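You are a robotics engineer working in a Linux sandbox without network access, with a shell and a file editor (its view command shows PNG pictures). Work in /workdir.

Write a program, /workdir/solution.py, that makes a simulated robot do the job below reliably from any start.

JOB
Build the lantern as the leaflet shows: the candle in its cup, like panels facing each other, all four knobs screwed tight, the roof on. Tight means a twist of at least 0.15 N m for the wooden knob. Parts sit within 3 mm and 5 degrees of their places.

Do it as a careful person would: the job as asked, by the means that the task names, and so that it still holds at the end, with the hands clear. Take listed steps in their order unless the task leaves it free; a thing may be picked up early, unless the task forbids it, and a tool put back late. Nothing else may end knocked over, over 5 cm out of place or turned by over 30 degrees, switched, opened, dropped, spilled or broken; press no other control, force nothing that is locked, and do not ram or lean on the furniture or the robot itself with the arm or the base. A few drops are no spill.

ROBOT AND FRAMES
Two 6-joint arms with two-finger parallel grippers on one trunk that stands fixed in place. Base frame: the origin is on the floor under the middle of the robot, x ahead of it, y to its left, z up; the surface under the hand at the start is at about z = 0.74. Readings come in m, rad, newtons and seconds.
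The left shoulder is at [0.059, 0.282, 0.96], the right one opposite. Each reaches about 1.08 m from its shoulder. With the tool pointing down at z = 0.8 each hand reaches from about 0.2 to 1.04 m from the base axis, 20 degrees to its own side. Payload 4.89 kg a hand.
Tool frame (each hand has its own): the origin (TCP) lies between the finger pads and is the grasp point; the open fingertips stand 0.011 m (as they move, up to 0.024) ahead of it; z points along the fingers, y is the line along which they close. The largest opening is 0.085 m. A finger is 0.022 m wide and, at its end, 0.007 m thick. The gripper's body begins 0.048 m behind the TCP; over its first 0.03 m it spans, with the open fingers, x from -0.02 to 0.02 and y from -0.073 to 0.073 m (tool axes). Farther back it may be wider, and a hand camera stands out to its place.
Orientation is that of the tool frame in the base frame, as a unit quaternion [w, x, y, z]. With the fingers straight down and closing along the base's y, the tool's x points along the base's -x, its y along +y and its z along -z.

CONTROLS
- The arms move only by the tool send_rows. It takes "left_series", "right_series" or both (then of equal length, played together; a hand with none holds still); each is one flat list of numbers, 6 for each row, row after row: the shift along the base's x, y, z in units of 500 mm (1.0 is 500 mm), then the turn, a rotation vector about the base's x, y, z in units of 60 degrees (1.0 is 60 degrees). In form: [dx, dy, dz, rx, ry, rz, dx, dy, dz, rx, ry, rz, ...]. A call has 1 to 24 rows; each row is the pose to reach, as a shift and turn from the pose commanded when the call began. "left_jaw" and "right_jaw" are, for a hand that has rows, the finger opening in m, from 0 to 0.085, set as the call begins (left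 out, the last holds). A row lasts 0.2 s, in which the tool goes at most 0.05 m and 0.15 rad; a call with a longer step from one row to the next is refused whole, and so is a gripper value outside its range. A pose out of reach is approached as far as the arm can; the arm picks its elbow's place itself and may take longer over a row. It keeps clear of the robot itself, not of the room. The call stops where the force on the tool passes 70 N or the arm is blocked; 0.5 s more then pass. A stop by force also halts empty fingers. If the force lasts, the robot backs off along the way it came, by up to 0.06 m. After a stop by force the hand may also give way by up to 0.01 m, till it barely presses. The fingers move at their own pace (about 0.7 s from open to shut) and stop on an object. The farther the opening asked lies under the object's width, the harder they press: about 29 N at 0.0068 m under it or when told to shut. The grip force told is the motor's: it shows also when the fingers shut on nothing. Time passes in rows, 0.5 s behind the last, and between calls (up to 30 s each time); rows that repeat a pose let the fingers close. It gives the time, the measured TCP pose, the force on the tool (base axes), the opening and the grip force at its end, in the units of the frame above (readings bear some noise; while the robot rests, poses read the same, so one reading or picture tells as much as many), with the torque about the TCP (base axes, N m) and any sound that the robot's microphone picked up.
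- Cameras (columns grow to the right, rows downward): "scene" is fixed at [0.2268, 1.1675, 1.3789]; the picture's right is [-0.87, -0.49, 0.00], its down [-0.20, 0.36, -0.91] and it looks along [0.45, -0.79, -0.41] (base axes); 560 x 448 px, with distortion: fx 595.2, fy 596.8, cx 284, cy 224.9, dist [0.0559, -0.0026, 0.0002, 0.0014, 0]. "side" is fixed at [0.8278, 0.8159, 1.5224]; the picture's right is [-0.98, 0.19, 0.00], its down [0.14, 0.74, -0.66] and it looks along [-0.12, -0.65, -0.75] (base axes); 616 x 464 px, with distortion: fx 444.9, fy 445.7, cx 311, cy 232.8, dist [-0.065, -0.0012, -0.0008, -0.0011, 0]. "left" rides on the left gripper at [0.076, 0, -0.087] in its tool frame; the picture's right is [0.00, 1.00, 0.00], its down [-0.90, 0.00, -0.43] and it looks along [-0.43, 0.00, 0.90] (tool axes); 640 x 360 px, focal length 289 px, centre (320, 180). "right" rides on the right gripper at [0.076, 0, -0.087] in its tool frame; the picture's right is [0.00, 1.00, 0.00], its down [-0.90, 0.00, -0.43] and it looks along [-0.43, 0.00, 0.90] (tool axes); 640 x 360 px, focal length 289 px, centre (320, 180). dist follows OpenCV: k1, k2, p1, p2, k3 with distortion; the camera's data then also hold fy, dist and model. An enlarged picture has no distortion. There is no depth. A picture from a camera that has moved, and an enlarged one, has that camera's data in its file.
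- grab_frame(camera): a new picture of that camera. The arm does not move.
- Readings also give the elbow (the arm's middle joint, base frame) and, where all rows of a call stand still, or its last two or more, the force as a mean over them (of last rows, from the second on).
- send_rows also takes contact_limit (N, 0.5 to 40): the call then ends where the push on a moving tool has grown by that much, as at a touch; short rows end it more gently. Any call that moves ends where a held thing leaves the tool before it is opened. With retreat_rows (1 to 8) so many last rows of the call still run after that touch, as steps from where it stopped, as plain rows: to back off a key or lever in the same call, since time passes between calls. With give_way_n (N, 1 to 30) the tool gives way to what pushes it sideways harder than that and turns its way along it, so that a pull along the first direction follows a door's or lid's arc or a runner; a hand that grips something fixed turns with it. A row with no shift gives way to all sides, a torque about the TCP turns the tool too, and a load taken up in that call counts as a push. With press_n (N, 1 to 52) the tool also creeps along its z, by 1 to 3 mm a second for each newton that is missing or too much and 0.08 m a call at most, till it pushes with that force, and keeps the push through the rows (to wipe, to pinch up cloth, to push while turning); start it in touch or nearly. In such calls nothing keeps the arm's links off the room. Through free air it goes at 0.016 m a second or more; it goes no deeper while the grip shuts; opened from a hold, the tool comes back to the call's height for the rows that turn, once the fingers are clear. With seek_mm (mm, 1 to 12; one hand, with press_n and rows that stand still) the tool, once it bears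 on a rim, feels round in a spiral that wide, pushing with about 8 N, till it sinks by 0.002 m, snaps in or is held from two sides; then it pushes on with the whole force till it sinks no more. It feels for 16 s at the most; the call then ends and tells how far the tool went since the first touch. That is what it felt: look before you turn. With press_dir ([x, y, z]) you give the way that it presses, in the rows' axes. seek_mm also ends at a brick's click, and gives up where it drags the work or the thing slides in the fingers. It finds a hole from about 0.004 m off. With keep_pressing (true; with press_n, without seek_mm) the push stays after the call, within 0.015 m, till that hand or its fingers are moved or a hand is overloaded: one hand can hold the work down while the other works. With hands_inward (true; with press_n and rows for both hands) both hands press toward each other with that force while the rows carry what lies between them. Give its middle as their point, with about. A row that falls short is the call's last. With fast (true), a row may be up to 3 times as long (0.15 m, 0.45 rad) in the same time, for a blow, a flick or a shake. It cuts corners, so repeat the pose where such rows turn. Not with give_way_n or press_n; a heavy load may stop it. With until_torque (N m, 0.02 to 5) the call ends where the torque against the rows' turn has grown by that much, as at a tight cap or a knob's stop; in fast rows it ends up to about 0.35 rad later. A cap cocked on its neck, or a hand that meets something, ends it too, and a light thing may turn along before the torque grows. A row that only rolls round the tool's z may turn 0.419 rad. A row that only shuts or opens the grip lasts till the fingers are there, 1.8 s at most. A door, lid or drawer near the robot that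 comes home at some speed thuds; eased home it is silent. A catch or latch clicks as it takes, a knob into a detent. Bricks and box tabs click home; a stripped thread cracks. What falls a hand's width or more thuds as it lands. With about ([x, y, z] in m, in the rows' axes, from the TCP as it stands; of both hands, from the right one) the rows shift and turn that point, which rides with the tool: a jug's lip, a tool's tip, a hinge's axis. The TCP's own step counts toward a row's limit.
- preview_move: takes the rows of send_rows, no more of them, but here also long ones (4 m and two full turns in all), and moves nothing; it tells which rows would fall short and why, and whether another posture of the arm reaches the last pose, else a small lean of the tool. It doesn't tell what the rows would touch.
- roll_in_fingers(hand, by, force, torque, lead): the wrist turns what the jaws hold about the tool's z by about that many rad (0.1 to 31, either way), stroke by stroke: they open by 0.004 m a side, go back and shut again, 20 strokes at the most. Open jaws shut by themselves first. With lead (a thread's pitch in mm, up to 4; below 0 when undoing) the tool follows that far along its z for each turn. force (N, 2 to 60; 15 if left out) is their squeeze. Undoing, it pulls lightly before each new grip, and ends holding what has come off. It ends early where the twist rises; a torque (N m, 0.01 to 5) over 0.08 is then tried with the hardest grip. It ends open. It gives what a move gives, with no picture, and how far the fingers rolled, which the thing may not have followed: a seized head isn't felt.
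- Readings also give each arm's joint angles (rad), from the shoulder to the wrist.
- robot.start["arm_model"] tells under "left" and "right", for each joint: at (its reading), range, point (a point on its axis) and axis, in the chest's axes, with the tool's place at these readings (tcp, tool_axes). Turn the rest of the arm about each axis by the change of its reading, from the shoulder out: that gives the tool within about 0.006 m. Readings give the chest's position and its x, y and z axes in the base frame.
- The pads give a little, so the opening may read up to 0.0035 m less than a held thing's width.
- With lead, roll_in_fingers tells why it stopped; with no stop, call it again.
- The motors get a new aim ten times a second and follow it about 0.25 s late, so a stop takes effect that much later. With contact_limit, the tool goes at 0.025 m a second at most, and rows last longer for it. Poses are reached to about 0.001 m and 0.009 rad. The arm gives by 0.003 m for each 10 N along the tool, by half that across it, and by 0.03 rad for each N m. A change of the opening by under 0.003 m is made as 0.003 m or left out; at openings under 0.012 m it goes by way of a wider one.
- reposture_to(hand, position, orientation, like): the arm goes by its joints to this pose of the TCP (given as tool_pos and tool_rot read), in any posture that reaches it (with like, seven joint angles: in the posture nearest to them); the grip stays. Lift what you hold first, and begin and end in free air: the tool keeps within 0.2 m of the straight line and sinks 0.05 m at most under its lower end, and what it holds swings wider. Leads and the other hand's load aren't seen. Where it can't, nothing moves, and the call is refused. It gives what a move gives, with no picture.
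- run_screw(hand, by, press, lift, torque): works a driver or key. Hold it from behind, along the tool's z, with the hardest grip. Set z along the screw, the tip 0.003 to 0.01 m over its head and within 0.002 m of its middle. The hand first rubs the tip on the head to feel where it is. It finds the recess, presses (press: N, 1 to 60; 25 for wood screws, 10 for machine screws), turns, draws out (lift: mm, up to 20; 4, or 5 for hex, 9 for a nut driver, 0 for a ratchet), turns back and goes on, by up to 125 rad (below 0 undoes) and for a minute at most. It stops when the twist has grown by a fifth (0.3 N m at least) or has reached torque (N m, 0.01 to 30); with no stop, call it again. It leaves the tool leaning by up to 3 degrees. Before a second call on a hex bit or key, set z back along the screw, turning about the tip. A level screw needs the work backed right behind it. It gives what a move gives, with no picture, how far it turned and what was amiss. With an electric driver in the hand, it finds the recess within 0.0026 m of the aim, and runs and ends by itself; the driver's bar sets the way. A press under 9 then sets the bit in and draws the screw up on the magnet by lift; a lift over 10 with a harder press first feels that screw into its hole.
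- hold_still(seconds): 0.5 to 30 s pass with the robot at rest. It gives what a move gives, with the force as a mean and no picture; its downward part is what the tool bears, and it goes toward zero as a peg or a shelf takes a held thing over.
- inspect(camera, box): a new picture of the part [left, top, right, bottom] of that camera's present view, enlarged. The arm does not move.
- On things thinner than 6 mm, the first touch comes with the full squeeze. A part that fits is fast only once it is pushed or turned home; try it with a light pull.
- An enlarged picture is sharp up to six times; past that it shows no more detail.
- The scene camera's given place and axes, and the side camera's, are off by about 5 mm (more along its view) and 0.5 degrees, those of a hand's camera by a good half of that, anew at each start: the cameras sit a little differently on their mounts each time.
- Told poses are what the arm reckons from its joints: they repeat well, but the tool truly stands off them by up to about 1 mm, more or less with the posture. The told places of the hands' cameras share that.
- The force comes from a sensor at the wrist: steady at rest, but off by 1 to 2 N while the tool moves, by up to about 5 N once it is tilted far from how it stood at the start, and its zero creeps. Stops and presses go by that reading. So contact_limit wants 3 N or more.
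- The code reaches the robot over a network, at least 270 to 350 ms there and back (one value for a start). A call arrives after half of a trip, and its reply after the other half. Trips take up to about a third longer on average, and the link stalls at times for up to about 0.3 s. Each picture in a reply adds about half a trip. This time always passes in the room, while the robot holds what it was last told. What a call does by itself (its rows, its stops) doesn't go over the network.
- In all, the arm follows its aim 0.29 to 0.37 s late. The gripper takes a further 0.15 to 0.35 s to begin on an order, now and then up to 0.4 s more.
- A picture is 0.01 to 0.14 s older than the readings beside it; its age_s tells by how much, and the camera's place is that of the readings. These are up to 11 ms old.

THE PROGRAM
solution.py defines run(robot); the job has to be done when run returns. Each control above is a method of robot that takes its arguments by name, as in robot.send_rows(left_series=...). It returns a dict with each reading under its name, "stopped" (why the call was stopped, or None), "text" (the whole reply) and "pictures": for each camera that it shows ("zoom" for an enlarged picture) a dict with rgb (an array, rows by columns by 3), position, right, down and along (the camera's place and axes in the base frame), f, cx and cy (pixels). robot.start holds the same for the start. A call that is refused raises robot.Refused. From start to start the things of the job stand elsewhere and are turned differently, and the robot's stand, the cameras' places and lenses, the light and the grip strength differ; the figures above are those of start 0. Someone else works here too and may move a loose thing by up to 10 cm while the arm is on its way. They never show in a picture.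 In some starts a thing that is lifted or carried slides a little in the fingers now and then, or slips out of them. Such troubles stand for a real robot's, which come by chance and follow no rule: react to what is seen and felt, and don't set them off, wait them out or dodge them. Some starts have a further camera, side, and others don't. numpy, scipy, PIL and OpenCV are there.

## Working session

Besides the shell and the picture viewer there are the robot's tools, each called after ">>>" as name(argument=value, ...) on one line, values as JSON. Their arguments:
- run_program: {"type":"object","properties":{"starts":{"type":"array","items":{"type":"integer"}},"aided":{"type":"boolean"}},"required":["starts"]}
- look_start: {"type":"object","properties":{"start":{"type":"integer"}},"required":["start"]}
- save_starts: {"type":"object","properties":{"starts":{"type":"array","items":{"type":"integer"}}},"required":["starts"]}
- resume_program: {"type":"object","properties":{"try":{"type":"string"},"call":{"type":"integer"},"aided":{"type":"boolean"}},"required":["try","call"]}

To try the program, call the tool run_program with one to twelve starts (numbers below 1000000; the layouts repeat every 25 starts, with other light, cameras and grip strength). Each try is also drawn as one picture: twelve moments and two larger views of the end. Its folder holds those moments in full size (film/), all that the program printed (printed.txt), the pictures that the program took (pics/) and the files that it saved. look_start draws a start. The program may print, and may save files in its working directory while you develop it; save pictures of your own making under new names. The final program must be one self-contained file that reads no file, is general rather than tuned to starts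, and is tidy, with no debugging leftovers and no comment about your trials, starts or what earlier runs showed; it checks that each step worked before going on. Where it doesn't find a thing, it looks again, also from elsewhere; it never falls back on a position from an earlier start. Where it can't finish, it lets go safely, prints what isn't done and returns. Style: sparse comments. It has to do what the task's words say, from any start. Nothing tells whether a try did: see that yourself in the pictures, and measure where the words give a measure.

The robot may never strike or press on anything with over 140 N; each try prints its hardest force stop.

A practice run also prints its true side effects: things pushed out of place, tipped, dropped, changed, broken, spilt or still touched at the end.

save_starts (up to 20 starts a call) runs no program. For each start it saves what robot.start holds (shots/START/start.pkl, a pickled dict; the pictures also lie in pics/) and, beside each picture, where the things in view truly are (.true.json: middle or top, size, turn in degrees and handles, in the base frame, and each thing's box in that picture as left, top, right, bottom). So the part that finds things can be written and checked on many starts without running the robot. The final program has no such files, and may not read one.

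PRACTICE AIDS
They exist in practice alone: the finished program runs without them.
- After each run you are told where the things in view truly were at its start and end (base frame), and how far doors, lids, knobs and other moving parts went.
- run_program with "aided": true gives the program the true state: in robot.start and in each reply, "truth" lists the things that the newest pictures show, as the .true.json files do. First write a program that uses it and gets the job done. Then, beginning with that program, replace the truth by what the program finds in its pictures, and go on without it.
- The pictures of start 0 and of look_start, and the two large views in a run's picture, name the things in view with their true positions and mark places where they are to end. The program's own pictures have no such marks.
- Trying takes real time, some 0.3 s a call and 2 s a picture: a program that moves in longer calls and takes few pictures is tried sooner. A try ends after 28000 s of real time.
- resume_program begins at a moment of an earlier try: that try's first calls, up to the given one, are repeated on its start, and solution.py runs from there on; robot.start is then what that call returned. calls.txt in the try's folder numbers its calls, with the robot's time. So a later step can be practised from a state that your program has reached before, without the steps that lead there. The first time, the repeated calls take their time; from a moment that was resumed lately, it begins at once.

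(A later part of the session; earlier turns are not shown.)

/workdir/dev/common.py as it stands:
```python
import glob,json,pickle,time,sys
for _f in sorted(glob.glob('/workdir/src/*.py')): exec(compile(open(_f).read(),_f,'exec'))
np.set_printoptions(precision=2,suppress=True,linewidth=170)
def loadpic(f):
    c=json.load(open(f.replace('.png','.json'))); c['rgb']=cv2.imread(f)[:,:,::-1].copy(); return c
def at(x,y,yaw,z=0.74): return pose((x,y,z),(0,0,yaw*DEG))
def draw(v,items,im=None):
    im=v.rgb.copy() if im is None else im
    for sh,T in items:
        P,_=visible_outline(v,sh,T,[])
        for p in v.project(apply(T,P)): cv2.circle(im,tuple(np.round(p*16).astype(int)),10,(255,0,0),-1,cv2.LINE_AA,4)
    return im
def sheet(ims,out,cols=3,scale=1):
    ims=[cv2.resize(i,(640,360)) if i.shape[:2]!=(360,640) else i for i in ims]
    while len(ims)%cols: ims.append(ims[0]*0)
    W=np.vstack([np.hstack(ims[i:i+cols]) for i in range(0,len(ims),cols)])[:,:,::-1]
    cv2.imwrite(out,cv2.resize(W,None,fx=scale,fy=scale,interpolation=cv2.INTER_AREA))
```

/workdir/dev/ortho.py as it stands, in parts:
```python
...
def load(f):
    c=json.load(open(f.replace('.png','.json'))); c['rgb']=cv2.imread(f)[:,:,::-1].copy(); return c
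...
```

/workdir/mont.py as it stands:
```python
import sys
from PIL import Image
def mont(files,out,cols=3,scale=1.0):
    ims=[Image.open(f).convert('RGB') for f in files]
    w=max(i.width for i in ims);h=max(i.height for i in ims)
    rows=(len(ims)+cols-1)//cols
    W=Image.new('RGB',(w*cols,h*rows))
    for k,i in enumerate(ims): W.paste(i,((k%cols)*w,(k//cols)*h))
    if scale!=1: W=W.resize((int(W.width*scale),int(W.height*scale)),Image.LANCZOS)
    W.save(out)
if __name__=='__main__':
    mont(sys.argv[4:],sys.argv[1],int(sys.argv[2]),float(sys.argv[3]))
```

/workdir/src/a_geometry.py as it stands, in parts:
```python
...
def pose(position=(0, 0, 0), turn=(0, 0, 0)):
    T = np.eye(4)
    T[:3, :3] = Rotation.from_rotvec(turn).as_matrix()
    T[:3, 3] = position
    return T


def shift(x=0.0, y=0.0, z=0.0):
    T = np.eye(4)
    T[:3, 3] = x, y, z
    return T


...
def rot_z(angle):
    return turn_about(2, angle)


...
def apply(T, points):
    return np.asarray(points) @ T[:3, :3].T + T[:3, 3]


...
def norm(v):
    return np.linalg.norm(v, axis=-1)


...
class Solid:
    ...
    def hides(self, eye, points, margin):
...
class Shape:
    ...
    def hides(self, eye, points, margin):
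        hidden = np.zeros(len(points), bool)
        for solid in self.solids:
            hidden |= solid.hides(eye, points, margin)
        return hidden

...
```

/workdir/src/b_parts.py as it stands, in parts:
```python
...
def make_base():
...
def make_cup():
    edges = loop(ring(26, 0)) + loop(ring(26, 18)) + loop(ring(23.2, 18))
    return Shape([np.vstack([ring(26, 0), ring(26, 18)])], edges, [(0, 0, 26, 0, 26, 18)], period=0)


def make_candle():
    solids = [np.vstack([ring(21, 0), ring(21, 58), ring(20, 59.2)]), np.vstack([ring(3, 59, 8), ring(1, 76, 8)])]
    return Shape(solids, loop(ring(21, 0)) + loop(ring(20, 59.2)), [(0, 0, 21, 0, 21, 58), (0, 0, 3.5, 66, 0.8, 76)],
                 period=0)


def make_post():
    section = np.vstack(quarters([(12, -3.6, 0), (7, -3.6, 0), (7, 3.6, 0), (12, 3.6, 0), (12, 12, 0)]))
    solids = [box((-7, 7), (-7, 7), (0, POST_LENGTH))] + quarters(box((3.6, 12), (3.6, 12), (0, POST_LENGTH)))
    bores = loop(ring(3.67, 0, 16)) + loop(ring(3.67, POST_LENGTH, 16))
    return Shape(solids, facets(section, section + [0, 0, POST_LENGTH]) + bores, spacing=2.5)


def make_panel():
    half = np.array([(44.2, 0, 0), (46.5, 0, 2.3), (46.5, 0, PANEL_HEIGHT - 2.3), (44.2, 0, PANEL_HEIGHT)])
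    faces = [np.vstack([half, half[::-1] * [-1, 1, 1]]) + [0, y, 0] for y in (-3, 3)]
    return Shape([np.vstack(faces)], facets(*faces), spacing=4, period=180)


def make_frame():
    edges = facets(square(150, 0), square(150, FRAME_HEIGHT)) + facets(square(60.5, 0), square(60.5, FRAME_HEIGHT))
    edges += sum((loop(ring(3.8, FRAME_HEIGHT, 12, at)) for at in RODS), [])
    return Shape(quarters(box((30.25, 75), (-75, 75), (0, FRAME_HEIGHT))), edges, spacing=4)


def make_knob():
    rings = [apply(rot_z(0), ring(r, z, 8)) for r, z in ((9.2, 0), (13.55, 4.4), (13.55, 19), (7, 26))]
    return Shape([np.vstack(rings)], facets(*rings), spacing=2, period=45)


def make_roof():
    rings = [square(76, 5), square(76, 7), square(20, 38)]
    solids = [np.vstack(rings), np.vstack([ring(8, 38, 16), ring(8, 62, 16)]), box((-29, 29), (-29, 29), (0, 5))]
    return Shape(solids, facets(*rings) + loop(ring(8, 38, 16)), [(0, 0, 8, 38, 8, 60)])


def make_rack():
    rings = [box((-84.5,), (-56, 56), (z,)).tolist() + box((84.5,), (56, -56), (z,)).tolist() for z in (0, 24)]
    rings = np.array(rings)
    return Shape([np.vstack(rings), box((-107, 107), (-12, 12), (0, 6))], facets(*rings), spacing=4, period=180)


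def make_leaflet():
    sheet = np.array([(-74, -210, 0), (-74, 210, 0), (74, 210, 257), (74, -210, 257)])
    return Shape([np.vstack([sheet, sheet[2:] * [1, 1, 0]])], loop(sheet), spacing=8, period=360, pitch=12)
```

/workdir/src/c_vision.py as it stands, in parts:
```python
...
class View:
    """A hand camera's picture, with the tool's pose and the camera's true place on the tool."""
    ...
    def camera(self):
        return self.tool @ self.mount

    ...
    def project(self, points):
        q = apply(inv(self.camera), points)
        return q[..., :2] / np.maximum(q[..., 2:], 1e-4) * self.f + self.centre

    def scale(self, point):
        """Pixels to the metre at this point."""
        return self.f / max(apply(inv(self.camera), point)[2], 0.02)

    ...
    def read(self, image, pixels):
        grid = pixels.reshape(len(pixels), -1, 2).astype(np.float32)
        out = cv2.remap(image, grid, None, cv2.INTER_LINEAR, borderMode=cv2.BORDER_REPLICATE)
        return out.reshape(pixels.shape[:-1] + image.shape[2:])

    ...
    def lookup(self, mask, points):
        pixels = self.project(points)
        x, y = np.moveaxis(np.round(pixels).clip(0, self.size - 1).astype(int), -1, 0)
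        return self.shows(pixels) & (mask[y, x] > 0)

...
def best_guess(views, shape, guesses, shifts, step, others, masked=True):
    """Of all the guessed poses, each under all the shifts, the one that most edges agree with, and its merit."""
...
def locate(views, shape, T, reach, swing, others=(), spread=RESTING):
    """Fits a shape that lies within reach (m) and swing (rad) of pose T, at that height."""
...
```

View /workdir/m1.png

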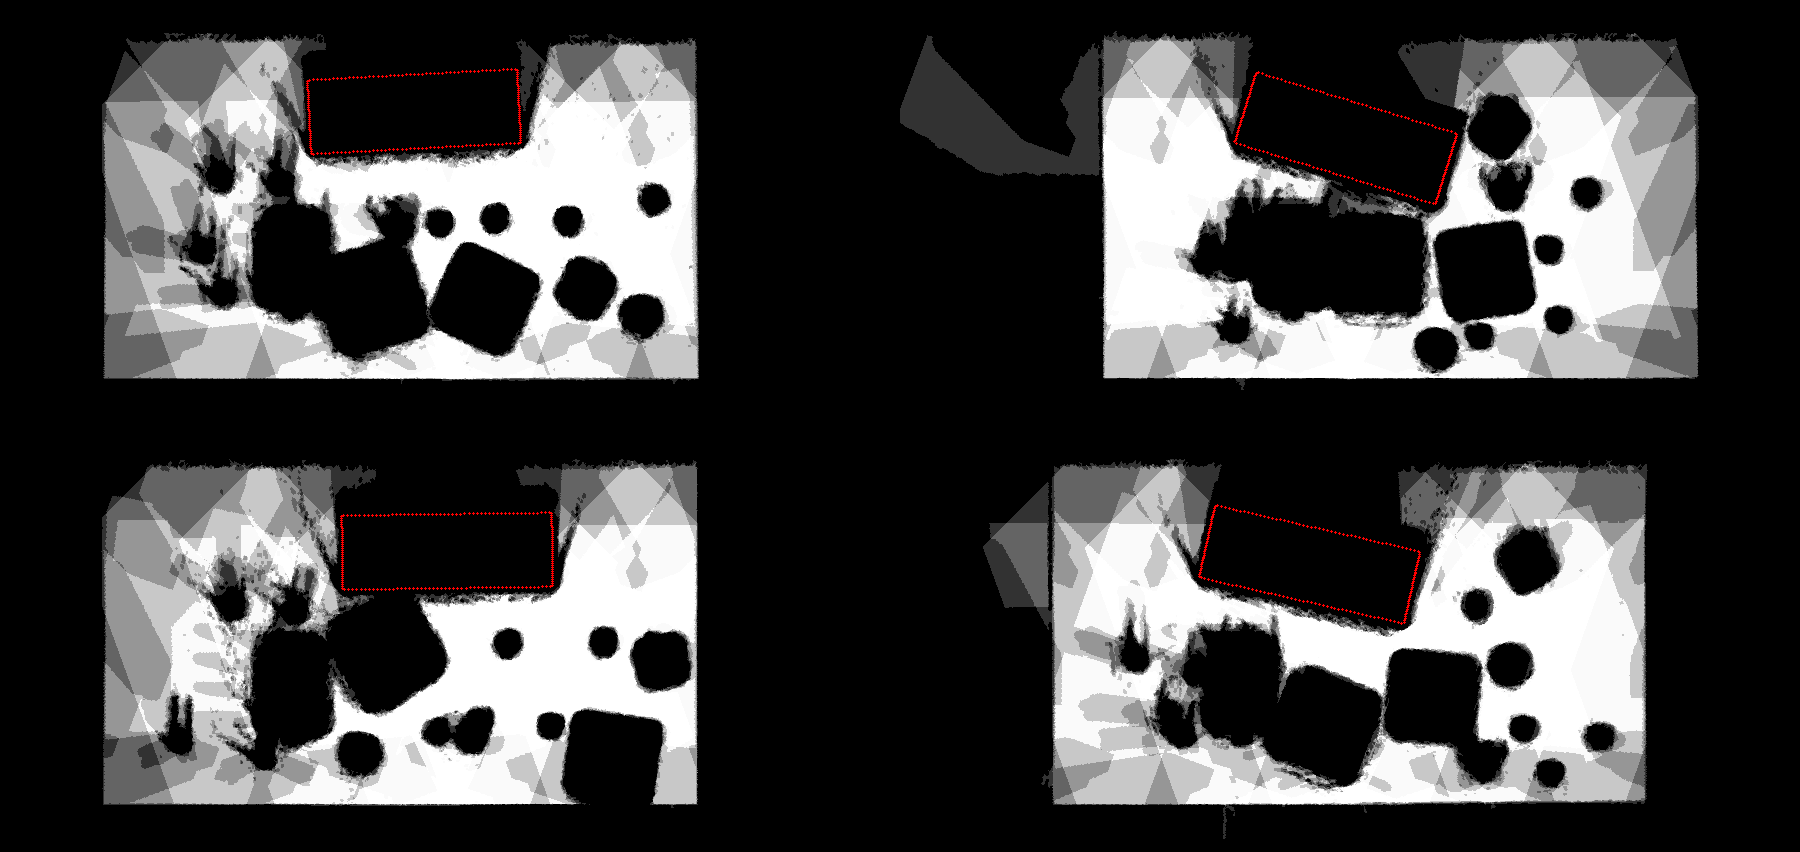

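View /workdir/m2.png

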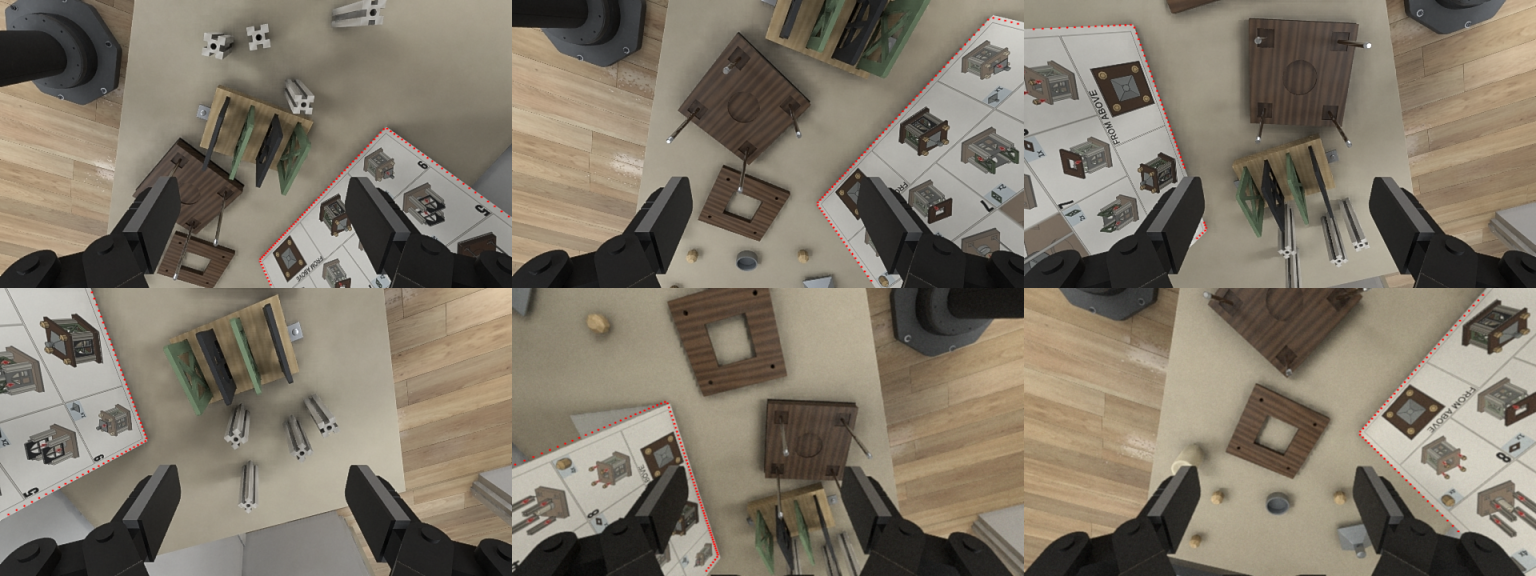

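```bash
cd /workdir && cat > src/d_search.py <<'E'


# ---------------------------------------------------------------- finding things

CELL = 3 * MM
CELLS = np.dstack(np.meshgrid(np.arange(0.45, 1.35, CELL), np.arange(-0.9, 0.9, CELL), [TABLE], indexing="ij"))


def table_extent(views):
    """Near right and far left corner of the table top."""
    bare = sum(v.lookup(v.bare[0], CELLS).astype(int) for v in views) >= 2
    rows, columns = (np.flatnonzero(bare.sum(axis) > 0.08 / CELL) for axis in (1, 0))
    return CELLS[rows[0], columns[0], :2] - 4 * MM, CELLS[rows[-1], columns[-1], :2] + 4 * MM


def footprint(shape, T):
    """The bounding lines of a shape's shadow on the table."""
    return ConvexHull(apply(T, shape.vertices)[:, :2]).equations


def outside(lines, points):
    return (points[..., :2] @ lines[:, :2].T + lines[:, 2]).max(-1)


def clear_views(views, point, others, most=5):
    """The nearest views in which nothing hides this point."""
    point = np.array([point])
    views = [v for v in views if v.lookup(v.free_of_gripper, point)[0] and not any(
        shape.hides(apply(inv(T), v.camera[:3, 3]), apply(inv(T), point), 0)[0] for shape, T in others)]
    return sorted(views, key=lambda v: -v.scale(point[0]))[:most]


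def search(views, shape, rests, region, others, tries):
    """The best fits of a shape, in any of its resting poses, where the region's cells are not bare."""
    covered = ~np.any([v.lookup(v.bare[0], CELLS) for v in views], axis=0)
    room = ndimage.distance_transform_edt(covered) * CELL
    taken = np.min([outside(footprint(*other), CELLS) for other in others] + [np.ones(room.shape)], axis=0)
    guesses = []
    for rest, period in rests:
        inner = -footprint(shape, rest)[:, 2].max()
        width = norm(apply(rest, shape.vertices)[:, :2]).max()
        stride = 1 + (width > 0.06) + (width > 0.2)
        spots = CELLS[::stride, ::stride][(region & (room > 0.8 * inner) & (taken > 0.5 * inner))[::stride, ::stride]]
        tiles = np.unique(np.floor(spots / (0.04 * stride)), axis=0, return_inverse=True)[1].ravel()
        turns = np.linspace(0, period, 1 + int(period * width / (1.6 * stride * CELL)), endpoint=False)
        for tile in np.unique(tiles):
            middle = spots[tiles == tile].mean(0)
            near = clear_views(views, middle + apply(rest, shape.middle), others)
            if len(near) > 1:
                poses = [shift(*middle) @ rot_z(turn) @ rest for turn in turns]
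                guesses.append((*best_guess(near, shape, poses, spots[tiles == tile] - middle, stride * CELL, others),
                                near, stride * CELL / width * (period > 0)))
    guesses.sort(key=lambda guess: -guess[1])
    fits = [locate(near, shape, T, 4 * MM, 1.5 * swing, others) for T, _, near, swing in guesses[:tries]]
    for f, g in zip(fits, guesses): f.merit = g[1]
    return sorted(fits, key=lambda fit: -fit.quality)
E
cat > /tmp/t.py <<'E'
exec(open('/workdir/dev/common.py').read())
M=pickle.load(open('dev/mounts.pkl','rb')); ims=[]
K=[('leaflet',make_leaflet(),1),('lantern base',make_base(),1),('rack',make_rack(),1),('top frame',make_frame(),1),('lantern roof',make_roof(),1),('candle cup',make_cup(),1),('flameless candle',make_candle(),1),('corner post',make_post(),4),('wooden knob',make_knob(),4)]
P=make_panel()
for s in map(int,sys.argv[1:]):
    d,tr=pickle.load(open(f'runs/006_start{s}/data.pkl','rb'))
    vs=[View(p,M[s,h],w) for t,h,p,w in d if t=='survey']
    lo,hi=table_extent(vs); print(s,lo,hi)
    region=((CELLS[...,:2]>lo)&(CELLS[...,:2]<hi)).all(-1)
    others=[]
    for name,sh,n in K:
        t0=time.time()
        fits=search(vs,sh,[(np.eye(4),sh.period)],region,others,3+2*n); got=[]
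        out=''
        for f in fits:
            if any(norm(f.pose[:3,3]-g.pose[:3,3])<0.02 for g in got): continue
            e=min([norm(f.pose[:2,3]-t['centre'][:2]) for t in tr if t['name']==name]+[9])
            out+=f' [q{f.quality:.2f} m{f.merit:.2f} e{e*1000:.0f}]'; got.append(f)
        for f in got[:n]:
            others.append((sh,f.pose))
            if name=='rack': others+=[(P,f.pose@shift(x*MM,0,6*MM)@rot_z(np.pi/2)) for x in (-63,-21,21,63)]
        print(f'  {name:17s} {time.time()-t0:.1f}s',out)
E
python3 /tmp/t.py 4 6 16 19
```

```text
4 [ 0.59 -0.5 ] [1.27 0.69]
  leaflet           2.3s  [q0.91 m0.99 e9000] [q0.24 m0.41 e9000] [q0.24 m0.33 e9000] [q0.22 m0.36 e9000] [q0.14 m0.27 e9000]
  lantern base      3.3s  [q0.69 m0.42 e1] [q0.26 m0.23 e192] [q0.25 m0.22 e176] [q0.21 m0.22 e222]
  rack              2.8s  [q0.63 m0.40 e9000] [q0.52 m0.38 e9000] [q0.35 m0.34 e9000] [q0.34 m0.59 e9000] [q0.30 m0.52 e9000]
  top frame         1.2s  [q0.53 m0.61 e1] [q0.12 m0.05 e37]
  lantern roof      2.0s  [q0.47 m0.46 e2] [q0.14 m0.06 e115]
  candle cup        0.8s  [q0.54 m0.73 e1] [q0.29 m0.28 e518] [q0.17 m0.15 e243] [q0.16 m0.19 e361]
  flameless candle  0.9s  [q0.63 m0.66 e1] [q0.33 m0.20 e384] [q0.30 m0.21 e362] [q0.30 m0.21 e254] [q0.30 m0.20 e371]
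  corner post       10.1s  [q0.73 m0.63 e1] [q0.72 m0.57 e0] [q0.71 m0.68 e1] [q0.70 m0.43 e0] [q0.33 m0.36 e22]
  wooden knob       4.5s  [q0.41 m0.09 e1] [q0.41 m0.19 e1] [q0.40 m0.20 e1] [q0.39 m0.19 e113] [q0.24 m0.08 e450] [q0.18 m0.07 e470] [q0.17 m0.06 e125] [q0.00 m0.14 e491]
6 [ 0.59 -0.7 ] [1.28 0.5 ]
  leaflet           3.2s  [q0.59 m0.97 e9000] [q0.58 m1.00 e9000] [q0.37 m1.00 e9000] [q0.34 m0.48 e9000]
  lantern base      3.3s  [q0.52 m0.49 e1] [q0.29 m0.27 e108] [q0.26 m0.23 e155] [q0.24 m0.21 e218]
  rack              3.0s  [q0.53 m0.43 e9000] [q0.34 m0.45 e9000] [q0.33 m0.58 e9000]
  top frame         1.4s  [q0.62 m0.62 e1] [q0.32 m0.28 e28]
  lantern roof      2.7s  [q0.51 m0.52 e3] [q0.20 m0.12 e549]
  candle cup        0.8s  [q0.70 m0.84 e1] [q0.31 m0.29 e347]
  flameless candle  0.9s  [q0.69 m0.65 e1] [q0.24 m0.19 e136]
  corner post       8.5s  [q0.63 m0.48 e1] [q0.61 m0.50 e1] [q0.61 m0.52 e0] [q0.56 m0.51 e1] [q0.36 m0.32 e21] [q0.34 m0.24 e48]
  wooden knob       4.1s  [q0.62 m0.19 e1] [q0.62 m0.22 e1] [q0.60 m0.28 e2] [q0.58 m0.23 e136] [q0.30 m0.11 e524] [q0.26 m0.11 e303] [q0.24 m0.11 e533] [q0.17 m0.10 e361]
16 [ 0.59 -0.5 ] [1.28 0.69]
  leaflet           2.1s  [q0.59 m0.41 e9000] [q0.44 m0.39 e9000] [q0.29 m0.56 e9000] [q0.24 m1.00 e9000] [q0.18 m0.95 e9000]
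  lantern base      3.1s  [q0.56 m0.55 e1] [q0.26 m0.35 e335] [q0.24 m0.34 e499]
  rack              3.6s  [q0.41 m0.53 e9000] [q0.37 m0.64 e9000] [q0.28 m0.45 e9000]
  top frame         2.0s  [q0.55 m0.69 e1] [q0.25 m0.19 e654] [q0.20 m0.13 e643]
  lantern roof      5.1s  [q0.53 m0.40 e2] [q0.47 m0.25 e438] [q0.29 m0.18 e757] [q0.29 m0.20 e760]
  candle cup        1.1s  [q0.64 m0.77 e1] [q0.27 m0.32 e224] [q0.18 m0.20 e529] [q0.16 m0.20 e369]
  flameless candle  1.3s  [q0.60 m0.63 e1] [q0.35 m0.29 e324] [q0.31 m0.30 e391] [q0.30 m0.31 e382]
  corner post       12.4s  [q0.67 m0.51 e1] [q0.65 m0.49 e1] [q0.64 m0.59 e0] [q0.61 m0.55 e1] [q0.37 m0.36 e110] [q0.34 m0.41 e467]
  wooden knob       5.8s  [q0.59 m0.27 e2] [q0.57 m0.23 e193] [q0.51 m0.22 e1] [q0.50 m0.23 e1] [q0.44 m0.12 e256] [q0.35 m0.19 e201] [q0.29 m0.12 e291] [q0.25 m0.10 e297] [q0.25 m0.11 e295]
19 [ 0.59 -0.59] [1.27 0.68]
  leaflet           3.0s  [q0.92 m0.97 e9000] [q0.67 m0.95 e9000] [q0.37 m0.63 e9000] [q0.22 m0.82 e9000]
  lantern base      4.1s  [q0.52 m0.52 e0] [q0.22 m0.20 e172] [q0.18 m0.28 e322] [q0.17 m0.22 e217]
  rack              4.2s  [q0.46 m0.47 e9000] [q0.31 m0.54 e9000] [q0.31 m0.46 e9000] [q0.30 m0.52 e9000]
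  top frame         2.9s  [q0.38 m0.58 e2] [q0.28 m0.23 e393] [q0.23 m0.32 e260]
  lantern roof      8.4s  [q0.37 m0.33 e2] [q0.28 m0.20 e331] [q0.23 m0.18 e294]
  candle cup        1.3s  [q0.43 m0.60 e1] [q0.23 m0.20 e373] [q0.23 m0.22 e258] [q0.15 m0.19 e220]
  flameless candle  1.5s  [q0.40 m0.47 e3] [q0.37 m0.31 e620] [q0.34 m0.29 e475] [q0.25 m0.31 e361]
  corner post       13.4s  [q0.69 m0.54 e1] [q0.66 m0.57 e1] [q0.62 m0.52 e0] [q0.62 m0.56 e2] [q0.45 m0.46 e267] [q0.38 m0.35 e106] [q0.28 m0.45 e229]
  wooden knob       6.9s  [q0.39 m0.17 e3] [q0.36 m0.16 e123] [q0.34 m0.15 e3] [q0.30 m0.15 e2] [q0.29 m0.13 e564] [q0.28 m0.11 e494] [q0.27 m0.13 e545] [q0.22 m0.11 e548]
```

```bash
cd /workdir && cat > /tmp/t.py <<'E'
exec(open('/workdir/dev/common.py').read())
M=pickle.load(open('dev/mounts.pkl','rb')); ims=[]
K={'lantern base':make_base(),'top frame':make_frame(),'lantern roof':make_roof(),'candle cup':make_cup(),'flameless candle':make_candle(),'corner post':make_post(),'wooden knob':make_knob(),'arched panel':make_panel(),'crossed panel':make_panel(),'rack':make_rack()}
res={}
for s in (4,6,16,19):
    d,tr=pickle.load(open(f'runs/006_start{s}/data.pkl','rb'))
    vs=[View(p,M[s,h],w) for t,h,p,w in d if t=='survey']
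    th=[(t['name'],at(*t['centre'][:2],t['yaw'],t['foot_top_z'][0])) for t in tr]
    th.append(('rack',at(0.825,[t for t in tr if 'panel' in t['name']][0]['centre'][1],0)))
    for n,T in th:
        sh=K[n]; others=[(K[m],P) for m,P in th if P is not T]
        pts=apply(T,sh.middle+0.8*(sh.skin-sh.middle))[::1+len(sh.skin)//150]
        for v in vs:
            ok=v.lookup(v.free_of_gripper,pts)
            for o,P in others: ok&=~o.hides(apply(inv(P),v.camera[:3,3]),apply(inv(P),pts),0)
            if ok.mean()>0.5:
                c=np.median(v.read(v.colours,v.project(pts[ok]))-v.bare[1],0)
                res.setdefault(n,[]).append([c.mean(),c[0]-c[2],c[1]-(c[0]+c[2])/2])
for n,r in res.items():
    r=np.array(r); print(f'{n:17s}',len(r),np.median(r,0),r.std(0),r.min(0),r.max(0))
E
python3 /tmp/t.py
```

```text
lantern base      31 [-0.79  0.17 -0.04] [0.07 0.03 0.01] [-0.92  0.09 -0.05] [-0.64  0.21 -0.03]
candle cup        24 [-0.41 -0.21 -0.03] [0.16 0.03 0.01] [-0.54 -0.25 -0.04] [-0.06 -0.11 -0.01]
flameless candle  28 [0.04 0.03 0.01] [0.08 0.02 0.01] [-0.1  -0.02 -0.  ] [0.24 0.09 0.02]
corner post       85 [-0.19 -0.07 -0.02] [0.13 0.02 0.01] [-0.54 -0.11 -0.03] [ 0.2  -0.02  0.  ]
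arched panel      47 [-1.1  -0.1  -0.03] [0.18 0.05 0.02] [-1.3  -0.17 -0.05] [-0.72  0.03  0.01]
crossed panel     45 [-0.68 -0.03  0.12] [0.1  0.04 0.02] [-0.93 -0.09  0.07] [-0.49  0.04  0.14]
top frame         26 [-0.65  0.2  -0.04] [0.08 0.04 0.  ] [-0.78  0.11 -0.05] [-0.48  0.25 -0.03]
lantern roof      23 [-0.27 -0.17 -0.03] [0.13 0.02 0.  ] [-0.36 -0.21 -0.03] [ 0.33 -0.13 -0.01]
wooden knob       79 [-0.06  0.2   0.03] [0.08 0.03 0.01] [-0.32  0.08  0.01] [0.05 0.25 0.04]
rack              17 [-0.48  0.2   0.03] [0.07 0.01 0.01] [-0.61  0.19  0.02] [-0.37  0.24  0.04]
```

```bash
cd /workdir && python3 - <<'E'
import pickle,numpy as np
st=pickle.load(open('shots/0/start.pkl','rb'))
m=st['arm_model']['left']
for k in ('at','range','point','axis'): print(k,m[k])
print(m['tcp']); print([k for k in st]); print(st['text'][:600])
E
cat runs/005_start0/printed.txt | head -30; ls runs/005_start0 runs/005_start0/film; head -5 runs/005_start0/calls.txt
```

```text
at [0.00716, -0.14451, 0.0, 1.88496, 1.74219, 1.57184, 0.00733]
range [[-2.96706, 2.96706], [-1.65806, 1.95477], [0.0, 0.0], [0.03491, 2.86234], [-1.15192, 4.76475], [-2.96706, 2.96706], [-3.05433, 3.05433]]
point [[0.06, 0.42, 0.0], [0.059, 0.282, 0.0], [0.059, 0.282, 0.0], [-0.0013, 0.4134, 0.4206], [0.3851, 0.4107, 0.3544], [0.3842, 0.2837, 0.3544], [0.4844, 0.2831, 0.2546]]
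axis [[0.0, 0.0, -1.0], [0.0072, 1.0, 0.0], [0.0, 0.0, 0.0], [0.0072, 1.0, 0.0], [-0.0072, -1.0, 0.0], [1.0, -0.0072, 0.0018], [-0.0018, -0.0011, 1.0]]
[0.4846, 0.2832, 0.1126]
['stopped', 'text', 'clock', 'left_tool_pos', 'left_tool_rot', 'left_force', 'left_ft_torque', 'left_grip_width', 'left_grasp_force', 'left_joint angles', 'left_elbow', 'right_tool_pos', 'right_tool_rot', 'right_force', 'right_ft_torque', 'right_grip_width', 'right_grasp_force', 'right_joint angles', 'right_elbow', 'chest position', 'chest axes', 'pictures', 'arm_model']
clock: 0.0
left_tool_pos: [0.4847, 0.2831, 1.0726]
left_tool_rot: [0.001, 0.0, 1.0, 0.001]
left_force: [0.0, 0.0, 0.0]
left_ft_torque: [0.0, 0.0, 0.0]
left_grip_width: 0.0853
left_grasp_force: 0.0
left_joint angles: [0.007, -0.145, 0.0, 1.885, 1.742, 1.573, 0.007]
left_elbow: [-0.001, 0.4131, 1.381]
right_tool_pos: [0.6405, -0.0859, 1.0034]
right_tool_rot: [-0.001, 0.0, 1.0, 0.0]
right_force: [0.0, 0.0, 0.0]
right_ft_torque: [0.0, 0.0, 0.0]
right_grip_width: 0.0853
right_grasp_force: 0.1
right_joint angles: [0.321, 0.431, 0.0, 1.398, 1.829, 1.571, 0.319]
right_elbow: [0.2271, -0.357, 1.3461]
c
clock: 8.0
left_tool_pos: [0.5998, 0.2497, 0.9996]
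left_tool_rot: [0.001, 0.0, 1.0, 0.0]
left_force: [-0.7, 0.0, -0.3]
left_ft_torque: [-0.01, -0.09, 0.01]
left_grip_width: 0.0853
left_grasp_force: 0.1
left_joint angles: [0.066, 0.194, 0.0, 1.73, 1.925, 1.573, 0.066]
left_elbow: [0.1411, 0.408, 1.3771]
right_tool_pos: [0.6001, -0.1207, 1.1004]
right_tool_rot: [-0.378, 0.599, -0.597, -0.376]
right_force: [1.0, -1.4, -1.9]
right_ft_torque: [0.26, 0.14, 0.18]
right_grip_width: 0.0853
right_grasp_force: 0.1
right_joint angles: [-0.099, 0.168, 0.0, 1.808, 1.777, 0.456, -1.798]
right_elbow: [0.1312, -0.42, 1.3791]
right joints allow a turn about the tool's z of: [4.887, -1.222]
chest position: [-0.0001, 0.0, 0.96]
chest axes: [[1.0, 0.0, 0.0], [0.0, 1.0, 0.0], [0.0, 0.0, 1.0]]
jaw [0.6, 0.2499, 1.0002] [0.001, -0.707, 0.708, 0.001] F [-0.2, -0.1, -0.3] T [0.01, -0.03, 0.02] w 0.0853 0.1
jaw [0.6, 0.25, 1.0002] [-0.001, -0.707, 0.708, -0.004] F [-0.3, -0.1, -0.4] T [0.01, -0.04, 0.02] w 0.0503 0.0
jaw [0.6, 0.2499, 1.0002] [0.001, -0.706, 0.708, 0.001] F [0.0, 0.5, -0.2] T [-0.06, -0.01, 0.02] w 0.0252 0.0
jaw [0.6, 0.2499, 1.0002] [-0.001, 0.71, -0.705, -0.001] F [-0.2, 0.5, 0.1] T [-0.06, -0.05, 0.0] w 0.0 21.0
above [0.8392, 0.1914, 0.95] [-0.001, -0.325, 0.946, 0.0] F [-0.7, 0.0, 0.3] T [-0.01, -0.12, 0.01] w 0.0299 0.1
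down [0.839, 0.1908, 0.8681] [-0.001, -0.325, 0.946, 0.0] F [-0.5, -0.3, -0.2] T [0.03, -0.08, -0.02] w 0.0299 0.0
shut [0.8397, 0.1901, 0.8684] [0.0, -0.325, 0.946, -0.002] F [1.2, -2.6, 0.0] T [0.04, -0.18, -0.02] w 0.0054 27.9
lift [0.8397, 0.1901, 0.8684] [0.0, -0.325, 0.946, -0.003] F [3.4, -5.2, -2.8] T [0.0, -0.23, -0.02] w 0.0054 28.1
lift [0.8376, 0.1922, 0.8713] [0.003, -0.329, 0.944, 0.005] F [0.9, -1.6, -9.4] T [0.11, 0.05, -0.02] w 0.0054 28.4
lift [0.839, 0.1913, 0.8763] [-0.006, -0.325, 0.946, 0.012] F [0.0, -0.2, -12.6] T [0.69, 0.53, 0.0] w 0.0054 27.8
runs/005_start0:
calls.txt
film
film.png
pics
printed.txt
solution.py

runs/005_start0/film:
00_0s.png
01_12s.png
02_18s.png
03_31s.png
04_44s.png
05_55s.png
06_61s.png
07_73s.png
08_83s.png
09_95s.png
10_102s.png
11_109s.png
1 1.7 s send_rows
2 5.2 s send_rows
3 8.0 s send_rows
4 8.3 s grab_frame
5 8.8 s inspect
```

```bash
cd /workdir && python3 mont.py m1.png 4 0.8 $(for s in 1 2 5 7 9 12 16 24; do echo shots/$s/pics/000_scene.png; done)
```

```text
(no output)
```

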